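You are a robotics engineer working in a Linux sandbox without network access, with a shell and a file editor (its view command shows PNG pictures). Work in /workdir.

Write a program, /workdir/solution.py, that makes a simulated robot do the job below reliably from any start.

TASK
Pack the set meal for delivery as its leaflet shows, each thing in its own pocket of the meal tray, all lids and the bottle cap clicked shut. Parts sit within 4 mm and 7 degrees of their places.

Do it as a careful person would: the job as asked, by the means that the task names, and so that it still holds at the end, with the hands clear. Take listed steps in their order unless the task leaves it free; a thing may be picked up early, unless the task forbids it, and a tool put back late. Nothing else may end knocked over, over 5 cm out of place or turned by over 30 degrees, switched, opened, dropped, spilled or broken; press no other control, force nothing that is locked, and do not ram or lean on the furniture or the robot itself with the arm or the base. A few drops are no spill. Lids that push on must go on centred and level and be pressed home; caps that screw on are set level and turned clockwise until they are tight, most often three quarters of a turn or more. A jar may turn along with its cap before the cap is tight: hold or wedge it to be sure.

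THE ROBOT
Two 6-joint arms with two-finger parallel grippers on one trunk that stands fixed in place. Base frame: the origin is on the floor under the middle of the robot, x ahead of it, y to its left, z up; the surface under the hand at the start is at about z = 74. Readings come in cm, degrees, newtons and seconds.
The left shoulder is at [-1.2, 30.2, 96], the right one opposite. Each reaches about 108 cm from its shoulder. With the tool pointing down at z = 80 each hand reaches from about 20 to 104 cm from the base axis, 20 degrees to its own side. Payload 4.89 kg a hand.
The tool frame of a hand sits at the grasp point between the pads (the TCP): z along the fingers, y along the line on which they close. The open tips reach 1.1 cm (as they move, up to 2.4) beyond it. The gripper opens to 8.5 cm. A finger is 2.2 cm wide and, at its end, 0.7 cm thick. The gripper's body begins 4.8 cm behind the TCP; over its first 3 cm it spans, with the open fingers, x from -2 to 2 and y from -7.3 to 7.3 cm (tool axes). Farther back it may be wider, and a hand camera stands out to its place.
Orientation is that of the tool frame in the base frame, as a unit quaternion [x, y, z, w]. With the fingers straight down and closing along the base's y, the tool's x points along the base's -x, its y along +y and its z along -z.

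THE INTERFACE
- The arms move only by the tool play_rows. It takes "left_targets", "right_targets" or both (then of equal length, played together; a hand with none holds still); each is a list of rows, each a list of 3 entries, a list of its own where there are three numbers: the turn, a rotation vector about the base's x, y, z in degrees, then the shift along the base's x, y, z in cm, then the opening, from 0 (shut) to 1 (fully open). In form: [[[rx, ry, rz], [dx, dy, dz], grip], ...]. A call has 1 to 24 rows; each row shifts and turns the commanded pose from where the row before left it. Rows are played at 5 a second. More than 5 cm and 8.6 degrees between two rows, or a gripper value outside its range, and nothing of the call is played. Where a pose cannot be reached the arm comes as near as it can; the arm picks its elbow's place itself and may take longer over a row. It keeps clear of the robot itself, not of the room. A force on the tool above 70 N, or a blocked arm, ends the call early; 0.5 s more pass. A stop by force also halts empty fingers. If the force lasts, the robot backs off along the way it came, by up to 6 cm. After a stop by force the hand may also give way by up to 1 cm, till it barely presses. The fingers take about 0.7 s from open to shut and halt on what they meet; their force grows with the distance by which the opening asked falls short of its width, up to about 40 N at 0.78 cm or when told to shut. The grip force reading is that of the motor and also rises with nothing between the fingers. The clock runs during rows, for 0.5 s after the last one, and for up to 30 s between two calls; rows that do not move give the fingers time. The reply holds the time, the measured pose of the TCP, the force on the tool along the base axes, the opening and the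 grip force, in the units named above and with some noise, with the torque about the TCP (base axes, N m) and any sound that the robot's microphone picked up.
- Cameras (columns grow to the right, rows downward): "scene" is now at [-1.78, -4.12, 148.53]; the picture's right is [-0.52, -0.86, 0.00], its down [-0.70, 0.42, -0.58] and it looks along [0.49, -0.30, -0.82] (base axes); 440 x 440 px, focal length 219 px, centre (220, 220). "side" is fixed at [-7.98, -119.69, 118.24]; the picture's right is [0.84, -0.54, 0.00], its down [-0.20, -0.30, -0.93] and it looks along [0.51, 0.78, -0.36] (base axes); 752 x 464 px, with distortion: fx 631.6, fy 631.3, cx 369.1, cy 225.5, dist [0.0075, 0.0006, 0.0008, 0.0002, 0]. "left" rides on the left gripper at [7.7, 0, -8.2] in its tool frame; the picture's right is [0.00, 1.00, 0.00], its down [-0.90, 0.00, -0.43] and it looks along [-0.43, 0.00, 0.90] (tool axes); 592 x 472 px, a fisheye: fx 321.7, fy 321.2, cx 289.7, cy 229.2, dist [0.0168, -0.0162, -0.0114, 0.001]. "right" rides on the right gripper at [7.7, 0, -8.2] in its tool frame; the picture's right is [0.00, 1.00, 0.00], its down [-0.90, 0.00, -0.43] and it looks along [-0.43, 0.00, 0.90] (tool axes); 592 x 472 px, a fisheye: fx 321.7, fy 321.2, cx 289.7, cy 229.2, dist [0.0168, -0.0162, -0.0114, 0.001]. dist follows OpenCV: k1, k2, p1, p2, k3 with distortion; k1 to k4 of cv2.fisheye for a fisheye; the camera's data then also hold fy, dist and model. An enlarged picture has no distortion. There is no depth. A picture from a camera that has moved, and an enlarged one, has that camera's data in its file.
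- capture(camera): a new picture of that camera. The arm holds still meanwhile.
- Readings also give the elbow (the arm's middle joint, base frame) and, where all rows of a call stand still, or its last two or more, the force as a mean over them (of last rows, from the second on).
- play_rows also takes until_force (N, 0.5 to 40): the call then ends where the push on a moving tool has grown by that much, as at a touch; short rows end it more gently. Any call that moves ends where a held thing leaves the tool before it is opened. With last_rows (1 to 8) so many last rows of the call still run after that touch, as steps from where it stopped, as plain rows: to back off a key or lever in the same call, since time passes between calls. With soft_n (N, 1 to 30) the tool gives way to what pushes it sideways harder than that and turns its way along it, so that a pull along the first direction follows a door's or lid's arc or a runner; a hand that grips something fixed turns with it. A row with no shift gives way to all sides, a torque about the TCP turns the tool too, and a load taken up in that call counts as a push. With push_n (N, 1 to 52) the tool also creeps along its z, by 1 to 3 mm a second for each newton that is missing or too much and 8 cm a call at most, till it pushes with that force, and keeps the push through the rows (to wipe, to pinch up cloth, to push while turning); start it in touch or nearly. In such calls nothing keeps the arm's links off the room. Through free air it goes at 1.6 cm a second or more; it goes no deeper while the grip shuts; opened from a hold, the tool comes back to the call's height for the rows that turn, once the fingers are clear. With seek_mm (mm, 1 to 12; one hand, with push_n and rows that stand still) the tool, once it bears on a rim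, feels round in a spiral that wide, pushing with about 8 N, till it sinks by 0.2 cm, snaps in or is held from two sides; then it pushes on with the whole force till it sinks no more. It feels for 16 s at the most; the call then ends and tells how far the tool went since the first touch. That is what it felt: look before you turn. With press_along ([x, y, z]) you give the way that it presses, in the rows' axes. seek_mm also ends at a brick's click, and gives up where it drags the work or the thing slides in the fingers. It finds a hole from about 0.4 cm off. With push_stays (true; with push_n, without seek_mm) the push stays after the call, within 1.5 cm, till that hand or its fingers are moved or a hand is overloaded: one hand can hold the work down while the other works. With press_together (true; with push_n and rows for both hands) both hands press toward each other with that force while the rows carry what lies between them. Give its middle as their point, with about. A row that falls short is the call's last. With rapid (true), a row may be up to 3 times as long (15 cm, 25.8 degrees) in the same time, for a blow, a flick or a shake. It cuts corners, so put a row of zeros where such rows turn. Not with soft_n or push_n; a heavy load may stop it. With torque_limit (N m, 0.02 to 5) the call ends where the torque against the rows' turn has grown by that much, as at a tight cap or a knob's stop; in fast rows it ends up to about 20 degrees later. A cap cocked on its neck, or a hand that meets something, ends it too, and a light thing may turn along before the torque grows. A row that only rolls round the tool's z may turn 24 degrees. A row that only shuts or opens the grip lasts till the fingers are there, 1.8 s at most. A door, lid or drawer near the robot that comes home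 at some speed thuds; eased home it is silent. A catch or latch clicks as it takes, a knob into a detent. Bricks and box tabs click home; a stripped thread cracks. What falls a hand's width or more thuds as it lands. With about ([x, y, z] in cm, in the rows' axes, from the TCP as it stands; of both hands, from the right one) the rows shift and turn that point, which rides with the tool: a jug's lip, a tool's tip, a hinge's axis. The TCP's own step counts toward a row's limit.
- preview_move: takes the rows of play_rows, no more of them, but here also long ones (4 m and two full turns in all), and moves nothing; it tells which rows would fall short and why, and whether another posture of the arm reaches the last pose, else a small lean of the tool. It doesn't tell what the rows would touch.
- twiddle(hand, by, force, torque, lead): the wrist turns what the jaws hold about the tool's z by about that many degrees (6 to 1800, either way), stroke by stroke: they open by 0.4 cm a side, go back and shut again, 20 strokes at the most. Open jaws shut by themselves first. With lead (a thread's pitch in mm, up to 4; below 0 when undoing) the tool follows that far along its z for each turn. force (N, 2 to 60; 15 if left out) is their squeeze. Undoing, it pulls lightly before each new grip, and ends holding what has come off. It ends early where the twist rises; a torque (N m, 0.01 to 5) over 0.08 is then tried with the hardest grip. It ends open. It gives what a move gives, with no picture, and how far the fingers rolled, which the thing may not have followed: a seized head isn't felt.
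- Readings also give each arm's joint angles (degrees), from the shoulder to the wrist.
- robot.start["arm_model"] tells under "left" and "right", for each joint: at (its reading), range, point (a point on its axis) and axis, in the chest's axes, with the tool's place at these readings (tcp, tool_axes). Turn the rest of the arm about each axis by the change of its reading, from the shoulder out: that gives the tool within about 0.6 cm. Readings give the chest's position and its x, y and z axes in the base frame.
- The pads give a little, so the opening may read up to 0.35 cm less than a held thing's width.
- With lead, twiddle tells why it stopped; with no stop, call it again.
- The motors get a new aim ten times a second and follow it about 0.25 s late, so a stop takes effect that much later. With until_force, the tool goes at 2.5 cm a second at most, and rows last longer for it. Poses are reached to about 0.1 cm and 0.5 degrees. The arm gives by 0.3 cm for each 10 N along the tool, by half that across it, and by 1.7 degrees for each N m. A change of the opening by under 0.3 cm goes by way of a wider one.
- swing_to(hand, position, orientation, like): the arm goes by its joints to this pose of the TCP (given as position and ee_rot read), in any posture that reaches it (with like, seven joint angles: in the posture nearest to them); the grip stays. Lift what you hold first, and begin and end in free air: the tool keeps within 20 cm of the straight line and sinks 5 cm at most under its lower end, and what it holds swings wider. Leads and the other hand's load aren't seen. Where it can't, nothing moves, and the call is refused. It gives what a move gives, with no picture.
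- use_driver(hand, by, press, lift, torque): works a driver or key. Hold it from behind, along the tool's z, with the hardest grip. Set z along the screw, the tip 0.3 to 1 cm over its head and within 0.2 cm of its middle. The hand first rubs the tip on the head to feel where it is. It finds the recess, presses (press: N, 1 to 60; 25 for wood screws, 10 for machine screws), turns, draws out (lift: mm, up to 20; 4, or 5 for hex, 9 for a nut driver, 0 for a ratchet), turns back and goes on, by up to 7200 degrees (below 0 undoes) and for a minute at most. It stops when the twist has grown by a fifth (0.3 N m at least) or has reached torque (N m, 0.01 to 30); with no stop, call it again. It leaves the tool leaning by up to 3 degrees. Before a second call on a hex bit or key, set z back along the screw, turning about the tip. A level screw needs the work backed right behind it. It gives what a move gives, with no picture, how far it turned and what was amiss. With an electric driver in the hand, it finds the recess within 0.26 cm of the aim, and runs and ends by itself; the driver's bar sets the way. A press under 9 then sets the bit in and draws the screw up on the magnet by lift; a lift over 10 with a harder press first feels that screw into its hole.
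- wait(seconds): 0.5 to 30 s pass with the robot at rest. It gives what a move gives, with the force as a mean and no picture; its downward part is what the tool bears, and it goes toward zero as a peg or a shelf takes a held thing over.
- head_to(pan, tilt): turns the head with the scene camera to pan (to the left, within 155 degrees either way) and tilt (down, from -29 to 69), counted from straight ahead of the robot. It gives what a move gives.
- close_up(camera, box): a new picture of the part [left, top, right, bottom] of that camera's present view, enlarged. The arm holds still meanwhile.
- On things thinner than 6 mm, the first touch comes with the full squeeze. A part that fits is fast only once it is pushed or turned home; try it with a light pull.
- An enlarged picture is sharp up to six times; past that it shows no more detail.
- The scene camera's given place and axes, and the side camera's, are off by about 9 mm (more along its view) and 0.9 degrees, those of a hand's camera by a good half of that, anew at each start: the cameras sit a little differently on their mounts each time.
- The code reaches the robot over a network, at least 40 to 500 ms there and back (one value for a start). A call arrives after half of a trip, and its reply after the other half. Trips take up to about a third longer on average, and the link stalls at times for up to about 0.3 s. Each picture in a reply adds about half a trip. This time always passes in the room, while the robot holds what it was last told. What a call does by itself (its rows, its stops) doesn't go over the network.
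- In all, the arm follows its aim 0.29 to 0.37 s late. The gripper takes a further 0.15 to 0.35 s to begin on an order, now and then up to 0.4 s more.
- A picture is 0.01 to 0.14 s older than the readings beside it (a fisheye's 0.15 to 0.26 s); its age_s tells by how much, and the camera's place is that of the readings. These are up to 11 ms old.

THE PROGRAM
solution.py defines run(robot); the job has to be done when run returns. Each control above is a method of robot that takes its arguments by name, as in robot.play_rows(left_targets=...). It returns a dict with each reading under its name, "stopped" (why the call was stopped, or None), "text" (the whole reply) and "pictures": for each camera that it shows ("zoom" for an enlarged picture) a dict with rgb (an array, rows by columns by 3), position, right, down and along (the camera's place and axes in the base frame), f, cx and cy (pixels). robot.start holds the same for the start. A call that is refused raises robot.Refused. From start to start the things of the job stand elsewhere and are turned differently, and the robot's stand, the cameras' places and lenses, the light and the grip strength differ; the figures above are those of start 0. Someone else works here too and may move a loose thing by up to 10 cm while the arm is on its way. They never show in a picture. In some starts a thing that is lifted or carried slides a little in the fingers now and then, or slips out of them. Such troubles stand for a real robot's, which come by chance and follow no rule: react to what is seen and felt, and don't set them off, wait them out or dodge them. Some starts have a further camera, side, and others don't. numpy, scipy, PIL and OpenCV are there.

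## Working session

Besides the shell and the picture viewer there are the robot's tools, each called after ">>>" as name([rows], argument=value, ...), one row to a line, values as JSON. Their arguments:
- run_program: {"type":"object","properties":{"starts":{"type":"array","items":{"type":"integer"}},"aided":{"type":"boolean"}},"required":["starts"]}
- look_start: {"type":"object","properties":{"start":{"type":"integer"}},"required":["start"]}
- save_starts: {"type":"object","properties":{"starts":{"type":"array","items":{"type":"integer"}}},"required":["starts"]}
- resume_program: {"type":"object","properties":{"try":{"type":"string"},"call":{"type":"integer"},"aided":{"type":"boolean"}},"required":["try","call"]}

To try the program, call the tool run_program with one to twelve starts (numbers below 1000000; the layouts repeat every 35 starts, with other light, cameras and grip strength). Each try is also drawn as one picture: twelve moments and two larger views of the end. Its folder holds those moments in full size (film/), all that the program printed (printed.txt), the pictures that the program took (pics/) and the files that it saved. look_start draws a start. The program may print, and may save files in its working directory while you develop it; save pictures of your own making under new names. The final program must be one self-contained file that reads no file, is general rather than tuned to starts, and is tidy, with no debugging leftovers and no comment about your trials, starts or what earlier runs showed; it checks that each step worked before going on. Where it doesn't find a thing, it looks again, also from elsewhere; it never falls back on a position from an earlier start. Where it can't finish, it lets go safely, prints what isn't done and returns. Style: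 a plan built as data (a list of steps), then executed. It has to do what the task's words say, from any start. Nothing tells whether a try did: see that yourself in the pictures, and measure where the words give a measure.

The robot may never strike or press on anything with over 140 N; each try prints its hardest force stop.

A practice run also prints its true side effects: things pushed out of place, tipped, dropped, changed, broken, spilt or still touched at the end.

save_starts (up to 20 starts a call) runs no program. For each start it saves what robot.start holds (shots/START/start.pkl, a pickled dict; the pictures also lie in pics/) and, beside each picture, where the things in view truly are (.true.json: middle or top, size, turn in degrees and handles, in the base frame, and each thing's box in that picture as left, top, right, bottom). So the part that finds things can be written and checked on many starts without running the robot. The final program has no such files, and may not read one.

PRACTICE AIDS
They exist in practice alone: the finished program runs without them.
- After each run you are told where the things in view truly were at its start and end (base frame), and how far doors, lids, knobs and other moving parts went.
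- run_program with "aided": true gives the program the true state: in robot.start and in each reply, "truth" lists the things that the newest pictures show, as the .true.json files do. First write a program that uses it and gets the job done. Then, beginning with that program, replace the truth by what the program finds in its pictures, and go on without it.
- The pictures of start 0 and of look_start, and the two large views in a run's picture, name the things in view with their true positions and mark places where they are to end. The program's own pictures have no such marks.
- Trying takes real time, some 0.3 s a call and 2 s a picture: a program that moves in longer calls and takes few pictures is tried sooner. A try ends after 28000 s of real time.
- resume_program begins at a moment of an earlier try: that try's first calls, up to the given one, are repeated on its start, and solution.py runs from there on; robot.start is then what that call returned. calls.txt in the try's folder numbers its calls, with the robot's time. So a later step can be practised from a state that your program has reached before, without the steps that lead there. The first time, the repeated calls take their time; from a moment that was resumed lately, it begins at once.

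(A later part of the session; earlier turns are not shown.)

```bash
cd /workdir && f() { awk -v a="$2" -v b="$3" '$0~a{p=1} p&&b!=""&&$0~b{exit} p' runs/$1/log.txt | grep -E '^!!.*\]|^!! the [a-z ]* (is|has|was|may)|fallen #|rescue|^      truth \[|^  pick|^  placed|set down|gripped|lowered|sought|^== |strays' | sed 's/ T \[.*//; s/about \[[^]]*\] //; s/np.float64//; s/ F \[.*//' | cut -c1-165 | head -$4; }; echo "## 116"; f 022_start116 "DROP beans" "" 16; echo ...;  f 022_start116 "DROP omelette" "" 36; echo "## 106"; f 022_start106 "DROP cap" "" 16
```

```text
## 116
!! DROP beans [75.69 -4.16 80.83] 7.09
  fallen #39 beans [(0.61, 0.1, [74.1, -2.1, 76.6], 56), (0.59, 0.09, [73.3, -3.0, 77.9], 53)] None
      truth [([73.3, -1.4, 77.0], 75, -38.0)]
  strays []
  fallen #51 beans [(0.5, 0.13, [73.9, -1.5, 76.7], 47), (0.45, 0.13, [74.2, -1.6, 76.9], 63)] None
      truth [([73.3, -1.4, 77.0], 75, -38.0)]
  fallen #56 beans [(0.59, 0.12, [73.4, -0.6, 77.0], 39), (0.55, 0.11, [72.1, -0.8, 78.2], 56)] None
      truth [([73.3, -1.4, 77.0], 75, -38.0)]
!! the beans is not in sight
== carrot into its pocket  left lean 0 turn -30 [0.   0.   3.87] cost 0.57 t 585.9
  pick #75 [42.52  0.5 ] [-0.05  0.14] 0.0 fit 0.59 | truth [-0.02 -0.1 ]  tilt 0 z 74.0
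  gripped 5.03 5.1 [-0.16 -0.08  0.07] [ 0.11  0.01 -0.1 ]
  lowered [-0.18 -0.08  0.01] yaw 0.08
  placed #77 [78.68 -5.95] [-0.18 -0.06] 0.0 fit 0.71 | truth [-0.08 -0.05]  tilt 0 z 74.4
== cup lid onto kimchi  left lean 0 turn 0 [0.  0.  2.1] cost 0.40 t 622.5
  pick #78 [42.11 27.63] [-0.22  0.27] 0.0 fit 0.4 
...
!! DROP omelette [ 69.92 -13.89  80.69] 7.28
  fallen #118 omelette [(0.64, 0.54, [80.4, -17.3, 76.5], 17), (0.58, 0.54, [80.4, -17.3, 76.5], 17)] None
      truth [([80.4, -17.3, 76.5], 17, -32.0)]
  rescue right [ 80.71 -16.78  78.32] yaw -32 lean 0 roll -0.30 5.2 7.0
  rescued w 5.20 [0.05 0.09 0.11] yaw 0.03
  set down at [ 89.8 -29.3] 60.0
!! the omelette slipped out of the fingers [ 86.57 -24.34  80.25] 0.01
  fallen #125 omelette [(0.79, 0.57, [84.5, -21.0, 75.9], 0), (0.75, 0.57, [84.5, -21.0, 75.9], 0)] None
      truth [([84.4, -21.1, 75.9], 0, 26.0)]
== omelette into its pocket  right lean 0 turn 0 [0.   0.   3.85] cost 0.98 t 1055.7
  pick #126 [ 84.44 -21.03] [-0.02 -0.  ] -0.08 fit 0.71 | truth [-0.04 -0.07] -0.3 tilt 0 z 74.0
  gripped 5.21 5.2 [-0.3  -0.04  1.65] [ 0.04 -0.02 -0.13]
  lowered [-0.03 -0.05  1.21] yaw 0.04
!! tray sought [2.87 2.73] 2.36 0.64 621
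  lowered [-0.03 -0.05  1.16] yaw -0.02
!! tray sought [2.86 3.02] 2.62 0.65 629
!! the omelette would not go home [72.04  5.52 97.86] 5.21
  set down at [ 67.8 -11.3] 150.0
  fallen #139 omelette [(0.77, 0.57, [67.8, -11.3, 75.9], 0), (0.7, 0.57, [67.8, -11.3, 75.9], 0)] None
      truth [([67.7, -11.3, 75.9], 0, -30.0)]
== omelette into its pocket  left lean 0 turn 0 [0.   0.   3.85] cost 0.86 t 1165.4
  pick #140 [ 67.78 -11.29] [ 0.01 -0.  ] 0.19 fit 0.64 | truth [-0.08 -0.01] -0.5 tilt 0 z 74.0
  gripped 5.19 5.2 [-0.06  0.09  0.08] [ 0.03 -0.01 -0.13]
  lowered [0.07 0.   1.41] yaw -0.08
  lowered [ 0.01 -0.13  0.94] yaw -0.23
!! the omelette cannot be put in place as it is held [78.76  6.46 79.72] 5.91
  set down at [ 67.8 -11.3] 150.0
!! the omelette cannot be put in place as it is held
  fallen #148 omelette [(0.78, 0.56, [68.9, -11.5, 75.9], 0), (0.72, 0.46, [68.8, -11.4, 76.0], 1)] None
      truth [([68.8, -11.5, 75.9], 0, -38.0)]
== omelette into its pocket  left lean 0 turn 0 [0.   0.   3.85] cost 0.88 t 1270.2
  pick #149 [ 68.83 -11.5 ] [-0.02 -0.01] 0.16 fit 0.65 | truth [-0.03  0.  ] -0.6 tilt 0 z 74.0
  gripped 5.18 5.2 [ 0.01 -0.01 -0.02] [-0.01 -0.04 -0.03]
!! the left arm did not get through (None) [78.24  6.55 81.34] 5.3
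  set down at [ 67.8 -11.3] 150.0
  fallen #155 omelette [(0.76, 0.56, [67.7, -11.3, 75.9], 0), (0.72, 0.47, [67.7, -11.3, 75.9], 0)] None
## 106
!! DROP cap [57.66 -2.48 85.62] 3.8
  fallen #108 cap [(0.9, 0.61, [57.7, -10.7, 74.8], 2), (0.57, 0.19, [51.4, -5.5, 75.5], 61)] None
== cap onto soy  right lean 0 turn 0 [0.  0.  2.6] cost 6.03 t 937.2
  pick #109 [ 57.67 -10.67] [-0.01  0.03] 0.0 fit 0.62 
!! the cap was not gripped
  fallen #114 cap [(0.89, 0.62, [57.7, -10.7, 74.8], 2), (0.59, 0.21, [67.5, -0.3, 79.4], 55)] None
== cap onto soy  right lean 0 turn 10 [0.  0.  2.6] cost 5.27 t 979.3
  pick #115 [ 57.66 -10.69] [-0.    0.02] 0.0 fit 0.64 
!! the cap was not gripped
  fallen #120 cap [(0.89, 0.63, [57.7, -10.7, 74.8], 2), (0.58, 0.22, [51.7, -5.1, 75.8], 50)] None
== cap onto soy  right lean 0 turn 0 [0.  0.  2.6] cost 5.65 t 1022.1
  pick #121 [ 57.66 -10.67] [-0.01  0.04] 0.0 fit 0.64 
!! the cap was not gripped
  fallen #126 cap [(0.89, 0.6, [57.7, -10.7, 74.8], 3), (0.6, 0.19, [67.9, 1.2, 78.2], 51)] None
== cap onto soy  right lean 0 turn -10 [0.  0.  2.6] cost 4.40 t 1062.5
  pick #127 [ 57.64 -10.67] [-0.04  0.05] 0.0 fit 0.66 
```

```bash
cd /workdir && ls && wc -l src/*.py && cat build.sh && cat an.sh && cat fl.sh
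```

```text
__pycache__
an.sh
build.sh
core.py
dev.py
ed.py
fl.sh
lg.sh
lint.py
mont.py
old
pics
rings.pkl
runs
sh.py
shots
solution.py
src
start0
t1.py
t2.py
t3.py
t4.py
t5.py
t6.py
t_bias.py
t_c2.py
t_col.py
t_crop.py
t_fall0.py
t_far.py
t_far2.py
t_far3.py
t_far4.py
t_far5.py
t_far6.py
t_far7.py
t_feat.py
t_fill.py
t_find.py
t_fit.py
t_ghost.py
t_held.py
t_hull.py
t_mos.py
t_mos2.py
t_moved.py
t_plan.py
t_resc.py
t_ring.py
t_ring2.py
t_roll.py
t_roll2.py
t_route.py
t_sea.py
t_seek.py
t_show.py
t_slides.py
t_soy.py
t_stat.py
t_stray.py
t_tray.py
t_var.py
t_var2.py
t_z.py
truth.py
xlib.py
   185 src/a_head.py
   178 src/b_geom.py
   265 src/c_view.py
   277 src/d_find.py
   109 src/d_find2.py
   188 src/e_arm.py
   124 src/f_room.py
   189 src/g_plan.py
   545 src/h_work.py
    64 src/z_dbg.py
    30 src/z_drop.py
    37 src/z_lid.py
  2191 total
cd /workdir; cat src/[a-h]_*.py src/z_dbg.py > core.py; cp core.py solution.py; [ -n "$1" ] && cat src/z_drop.py >> solution.py; true
# anomalies of a batch
for r in runs/$1_start*; do echo "## $r"; awk '
/^==/{step=$2" "$3" "$4" "$5; n=0; head=$0; if ($0~/RELAY|slide/) print substr($0,1,110)}
/^  hover/{n++; if(n==2) print "  again:",substr(head,1,100)}
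/^  sought/{print "  ",step,substr($0,1,60)}
/^!!/{print substr($0,1,120)}
/SLID/{print "  ",step,substr($0,3,12),substr($0,index($0,"slid"))}
/^  pick|^  placed/{f=$0; sub(/.*fit /,"",f); if (f+0<0.3) print "  weak",step,substr($0,1,70)}
' $r/log.txt; done
grep -E '^!!.*\]|fallen #|rescue|^      truth \[|tray sought|^  tray \[ ?-?([1-9]|0\.[5-9])|^  tray \[[^]]* -?([1-9]|0\.[5-9])[0-9.]* *\]' runs/$1/log.txt | sed 's/ T \[.*//; s/about \[[^]]*\] //' | cut -c1-${2:-190}
```

```bash
cd /workdir && cat src/a_head.py src/b_geom.py
```

```text
"""Pack the set meal into its tray, in the order that the leaflet shows.

Lengths are in cm, angles in degrees, forces in N, all in the robot's base frame.
"""
from contextlib import contextmanager, suppress
from copy import copy, deepcopy
from dataclasses import dataclass, replace
from functools import cache
from itertools import product

import cv2
import numpy as np
from scipy import ndimage
from scipy.optimize import least_squares
from scipy.spatial.transform import Rotation

HANDS = ("left", "right")
TABLE = 74.0

# The tray in its own frame: x to the right and y away from someone who reads its lettering.
TRAY_SIZE = (30.0, 25.3)
TRAY_TOP = 1.6
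TRAY_CORNER = 0.9
POCKET_FLOOR = 0.4


@dataclass(frozen=True)
class Pocket:
    x: float
    y: float
    length: float
    width: float = 0.0  # 0 for a round pocket
    turn: float = 0.0


POCKETS = {
    "kimchi": Pocket(-10.8, 8.95, 4.86),
    "radish": Pocket(-3.6, 8.95, 4.86),
    "spinach": Pocket(3.6, 8.95, 4.86),
    "beans": Pocket(10.8, 8.95, 4.86),
    "carrot": Pocket(11.6, 1.35, 4.86),
    "rice": Pocket(-9.0, 1.35, 9.88, 5.08),
    "omelette": Pocket(2.6, 1.35, 9.88, 5.08),
    "roll": Pocket(-7.2, -5.45, 13.48, 4.28),
    "yoghurt": Pocket(3.5, -5.45, 3.95),
    "soy": Pocket(8.2, -5.45, 2.55),
    "seaweed": Pocket(12.4, -6.05, 5.39, 2.45, 90.0),
    "cutlery": Pocket(-3.0, -10.45, 20.39, 2.68),
}


@dataclass(frozen=True)
class Colour:
    """Ranges of hue, saturation, lightness against the table's, and share of the table's own tint."""
    hue: tuple = None
    saturation: tuple = (-9, 9)
    light: tuple = (-9, 9)
    tint: tuple = (-9, 9)


@dataclass(frozen=True)
class Face:
    """A level section of a thing by which it is spotted."""
    z: float
    length: float
    width: float
    colour: Colour
    crisp: float = 0.5  # how much its outline counts against its colour
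    apart: float = 1.0  # how surely that colour is absent round it


ANY, LIGHTER, DARKER = range(3)


@dataclass(frozen=True)
class Ring:
    """A level edge by which a thing is measured; `side` says where it shows: "near", "far" or "all"."""
    z: float
    length: float
    width: float = 0.0
    corner: float = 0.0
    side: str = "all"
    inside: int = ANY  # how it looks inside the ring, against outside
    bulge: float = 0.0  # the radius of a rounded edge that has this ring as its core


@dataclass(frozen=True)
class Kind:
    name: str
    length: float
    width: float  # 0 for a round thing
    height: float
    hold: float  # height of the fingertips over its foot
    widest: tuple  # the heights between which the pads touch it
    faces: tuple
    rings: tuple
    count: int = 1
    sink: float = TRAY_TOP - POCKET_FLOOR  # how far it goes down into its pocket, or over what it closes
    see_through: bool = False
    sides: tuple = ()  # upright sections, each as long as the thing is across, by which it is spotted when it lies

    def corners(self, margin=0.0):
        """Points round its foot and its top, in its own frame."""
        rim = outline(self.length + 2 * margin, self.width and self.width + 2 * margin, step=1.5)[0]
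        return np.vstack([lift3(rim, 0.0), lift3(rim, self.height + margin)])

    def span(self, turn):
        """Its width between fingers that stand at this turn from its long axis."""
        return self.width if self.width and abs(wrap(turn, 180)) < 60 else self.length


def cup(name, colour):
    rings = (Ring(3.8, 5.17, inside=LIGHTER), Ring(3.79, 4.855, inside=DARKER), Ring(3.25, 4.99, side="near", inside=LIGHTER),
             Ring(0.15, 4.4, side="near"))
    return Kind(name, 5.1, 0, 3.8, 1.8, (3.0, 3.8), (Face(3.8, 4.9, 0, colour),), rings)


def tub(name, colour):
    rings = (Ring(3.8, 10.08, 5.255, 0.6, inside=LIGHTER), Ring(3.76, 9.79, 4.995, 0.5, inside=DARKER))
    return Kind(name, 10.0, 5.2, 3.8, 1.8, (3.0, 3.8), (Face(3.8, 10.0, 5.2, colour),), rings)


def lid(name, long, wide, count):
    def ring(z, less, side, inside):
        return Ring(z, long - less, wide and wide - less, 0.15, side, inside)

    smoky = Colour(tint=(-0.3, 0.9), saturation=(-1, 0.27), light=(-0.5, 0.45))
    rings = (ring(1.0, 0.02, "far", ANY), ring(0.85, 0.14, "far", DARKER),
             ring(0.81, 0.0, "near", LIGHTER), ring(0.05, 0.06, "near", DARKER))
    return Kind(name, long, wide, 1.0, 0.15, (0.0, 1.0), (Face(1.0, long, wide, smoky, 0.8, 0.0),), rings, count, 0.8, True)


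PALE = Colour(saturation=(-1, 0.13), light=(0.04, 9), tint=(-9, 0.5))
DARK = Colour(saturation=(-1, 0.3), light=(-9, -0.25), tint=(-9, 0.4))
GLOSSY_DARK = replace(DARK, light=(-9, 0.0))
WHITE = Colour(saturation=(-1, 0.2), light=(-0.05, 9), tint=(-9, 0.6))
PINK = Colour((-60, 20), (0.04, 0.6), (-0.5, 9))
TEAL = Colour((167, 205), (0.2, 9))
KINDS = {kind.name: kind for kind in (
    cup("kimchi", Colour((-39, -5), (0.25, 9))),
    cup("carrot", Colour((-73, -39), (0.25, 9))),
    cup("radish", Colour((-105, -73), (0.25, 9))),
    cup("spinach", Colour((-155, -107), (0.25, 9))),
    cup("beans", DARK),
    tub("rice", PALE),
    tub("omelette", Colour((-115, -55), (0.07, 0.45), (-0.05, 9))),
    lid("cup lid", 5.7, 0, 5),
    lid("tub lid", 10.68, 5.88, 2),
    Kind("roll", 12.8, 4.0, 3.8, 1.5, (1.5, 2.6), (Face(2.8, 12.6, 3.8, PALE, 0.3, 0.7),),
         (Ring(2.47, 10.2, 1.4, side="far", bulge=1.3),)),
    Kind("yoghurt", 3.8, 0, 7.5, 3.2, (3.2, 5.3), (Face(7.5, 2.4, 0, Colour((-170, -125), (0.45, 9))),),
         (Ring(7.52, 2.42), Ring(0.16, 3.78, side="near")),
         sides=(Face(2.7, 3.9, 5.4, PINK), Face(6.9, 2.4, 1.2, PINK))),
    Kind("soy", 2.4, 0, 5.0, 1.6, (1.6, 3.2), (Face(2.2, 2.5, 0, GLOSSY_DARK, 0.05, 0.5), Face(4.8, 1.2, 0, WHITE)),
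         (Ring(4.83, 1.09), Ring(3.95, 1.13, side="near", inside=LIGHTER), Ring(3.45, 2.41), Ring(0.0, 2.42, side="near")),
         sides=(Face(1.8, 2.5, 3.6, GLOSSY_DARK), Face(4.4, 1.15, 0.9, WHITE))),
    Kind("seaweed", 5.2, 2.2, 4.5, 2.0, (2.0, 4.2), (Face(4.4, 5.1, 2.1, TEAL, 0.6), Face(2.2, 5.2, 2.2, TEAL, 0.1)),
         (Ring(4.41, 5.05, 2.15, 0.3, "far"), Ring(0.2, 5.03, 1.99, 0.3, "near")), sides=(Face(2.25, 5.15, 4.45, TEAL, 0.7),)),
    Kind("cutlery", 20.0, 2.4, 2.2, 1.3, (1.3, 2.2), (Face(2.2, 20.0, 2.4, Colour((-92, -52), (0.13, 9))),),
         (Ring(2.15, 19.9, 2.35, 0.3),)),
    Kind("cap", 1.75, 0, 1.3, 0.2, (0.2, 1.3), (Face(1.2, 1.7, 0, Colour((-25, 20), (0.25, 9)), 0.35),),
         (Ring(1.3, 1.71, side="far"), Ring(1.3, 1.71, side="near", inside=LIGHTER), Ring(0.0, 1.74, side="near")), sink=1.0),
)}


@dataclass(frozen=True)
class Step:
    """Put a thing of this kind into its pocket, or press it onto the packed thing named by `onto`."""
    kind: str
    onto: str = ""

    def __str__(self):
        return f"{self.kind} onto {self.onto}" if self.onto else f"{self.kind} into its pocket"


CUPS, TUBS = ("kimchi", "radish", "spinach", "beans", "carrot"), ("rice", "omelette")
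PLAN = [
    *(Step(name) for name in CUPS),
    *(Step("cup lid", onto=name) for name in CUPS),
    *(Step(name) for name in TUBS),
    *(Step("tub lid", onto=name) for name in TUBS),
    *(Step(name) for name in ("roll", "yoghurt", "soy", "seaweed")),
    Step("cap", onto="soy"),
    Step("cutlery"),
]


class Trouble(Exception):
    """A step did not work out."""


class OutOfReach(Trouble):
    """No hand can get at a thing as matters stand."""


# ---------------------------------------------------------------- geometry

def wrap(angle, period=360.0):
    return (angle + period / 2) % period - period / 2


def heading(angle):
    a = np.radians(angle)
    return np.stack([np.cos(a), np.sin(a)], -1)


def bearing(v):
    return np.degrees(np.arctan2(v[..., 1], v[..., 0]))


def turn2(angle):
    c, s = heading(angle)
    return np.array([[c, -s], [s, c]])


def turn3(axis, angle):
    vectors = np.outer(angle, np.eye(3)["xyz".index(axis)])
    return Rotation.from_rotvec(vectors, degrees=True).as_matrix().reshape(*np.shape(angle), 3, 3)


def lift3(xy, z):
    xy = np.asarray(xy, float)
    return np.concatenate([xy, np.broadcast_to(z, xy.shape[:-1])[..., None]], -1)


def length(v):
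    return np.linalg.norm(v, axis=-1)


def outline(long, wide, corner=0.0, step=0.25):
    """Points and outward normals round a circle (wide = 0) or along the straight sides of a box."""
    if not wide:
        normals = heading(np.linspace(0, 360, max(24, int(np.pi * long / step)), endpoint=False))
        return normals * long / 2, normals
    points, normals = [], []
    for normal, out, side in (((1, 0), long, wide), ((-1, 0), long, wide), ((0, 1), wide, long), ((0, -1), wide, long)):
        half = side / 2 - corner
        along = np.linspace(-half, half, max(7, int(2 * half / step)))
        points.append(np.multiply(normal, out / 2) + np.outer(along, (-normal[1], normal[0])))
        normals.append(np.tile(normal, (len(along), 1)))
    return np.vstack(points), np.vstack(normals).astype(float)


def outside(local, long, wide):
    """Signed distance of points from a circle (wide = 0) or a box about the origin."""
    if not wide:
        return length(local) - long / 2
    over = np.abs(local) - (long / 2, wide / 2)
    return length(np.maximum(over, 0)) + np.minimum(over.max(-1), 0)


FINGERS_DOWN = np.diag([-1.0, 1.0, -1.0])


@dataclass
class Pose:
    """A place and the axes of a frame, or arrays of them."""
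    place: np.ndarray
    axes: np.ndarray

    @staticmethod
    def of(place, yaw, lean=0.0):
        """The hand's camera faces along `yaw`; `lean` tips the fingers toward the camera's side."""
        return Pose(np.array(place, float), turn3("z", yaw) @ FINGERS_DOWN @ turn3("y", lean))

    @staticmethod
    def stack(poses):
        return Pose(np.array([pose.place for pose in poses]), np.array([pose.axes for pose in poses]))

    @property
    def yaw(self):
        return float(bearing(self.axes[:2, 1])) - 90.0

    @property
    def lean(self):
        return float(np.degrees(np.arctan2(self.axes[2, 0], -self.axes[2, 2])))

    def shifted(self, shift):
        return Pose(self.place + shift, self.axes)

    def raised(self, rise):
        return self.shifted((0, 0, rise))

    def at_height(self, z):
        return Pose(lift3(self.place[..., :2], z), self.axes)

    def __getitem__(self, index):
        return Pose(self.place[index], self.axes[index])

    def carry(self, points):
        return points @ self.axes.T + self.place

    def __matmul__(self, other):
        return Pose(self.place + self.axes @ other.place, self.axes @ other.axes)

    def inverse(self):
        return Pose(-self.axes.T @ self.place, self.axes.T)


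@dataclass
class Grid:
    """A square raster over the table; rows run along y, columns along x."""
    centre: np.ndarray
    half: float
    cell: float

    def __post_init__(self):
        self.size = 2 * int(round(self.half / self.cell)) + 1
        axis = (np.arange(self.size) - self.size // 2) * self.cell
        self.xy = np.stack(np.meshgrid(axis, axis), -1) + self.centre
        axis = axis[0] + (4 * np.arange(-1, self.size // 4 + 2) + 1.5) * self.cell
        self.coarse = np.stack(np.meshgrid(axis, axis), -1) + self.centre

    def refine(self, values):
        """Spreads smooth values from the coarse points over all cells."""
        fine = cv2.resize(values.astype(np.float32), None, fx=4, fy=4, interpolation=cv2.INTER_LINEAR)
        return np.ascontiguousarray(fine[4:4 + self.size, 4:4 + self.size])

    def index(self, xy):
        ij = np.round((np.asarray(xy) - self.centre) / self.cell).astype(int) + self.size // 2
        ij = np.clip(ij, 0, self.size - 1)
        return ij[..., 1], ij[..., 0]


# ---------------------------------------------------------------- the gripper's shape

FULL_OPENING = 8.5


def tip_reach(opening):
    """How far the fingertips stand beyond the TCP."""
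    return float(np.interp(opening, [0, 2.1, 3.4, 4.7, 5.9, 7.2, 8.5], [2.42, 2.40, 2.33, 2.15, 1.91, 1.58, 1.08]))


def gripper_boxes(opening):
    """The fingers, their links and the palm as (low, high) corners in the tool frame."""
    tip, gap = tip_reach(opening), opening / 2
    boxes = [((-3.8, -4.3, -9.0), (3.8, 4.3, -7.0)), ((-2.0, -2.5, -7.0), (2.0, 2.5, -5.5)), ((-0.7, -2.5, -5.5), (0.7, 2.5, -4.8))]
    for x, y0, y1, z0, z1 in ((1.1, gap, gap + 0.75, tip - 1.9, tip),
                              (1.1, gap, gap + 1.4, tip - 3.8, tip - 1.9),
                              (1.6, gap, gap + 2.4, tip - 5.0, tip - 3.8),
                              (2.0, 0.75 * gap, gap + 3.3, -7.8, tip - 5.0)):
        boxes += [((-x, y0, z0), (x, y1, z1)), ((-x, -y1, z0), (x, -y0, z1))]
    return np.array(boxes)


def box_points(low, high, step):
    """Points spread over the surface of a box."""
    axes = [np.linspace(a, b, int(np.ceil((b - a) / step)) + 1) for a, b in zip(low, high)]
    points = np.stack(np.meshgrid(*axes), -1).reshape(-1, 3)
    return points[(np.isclose(points, low) | np.isclose(points, high)).any(1)]


@cache
def hand_shape(opening):
    """The hand as points and radii in the tool frame: the gripper's skin, then balls for its body and camera."""
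    skin = np.vstack([box_points(low, high, 1.15 if high[2] > -1.5 else 2.2) for low, high in gripper_boxes(opening)])
    balls = np.array([(0, 0, -11, 4.8), (0, 0, -15, 4.8), (0, 0, -19, 4.8), (8.0, 0, -9.6, 3.0), (4.5, 0, -12, 3.0)])
    return np.vstack([skin, balls[:, :3]]), np.r_[np.zeros(len(skin)), balls[:, 3]]


# Weights that spread balls along the arm, from the elbow over the wrist's joints.
ARM_BLEND = np.vstack([np.linspace(np.eye(4)[k], np.eye(4)[k + 1], count + 1)[1:] for k, count in enumerate((8, 3, 2))])
```

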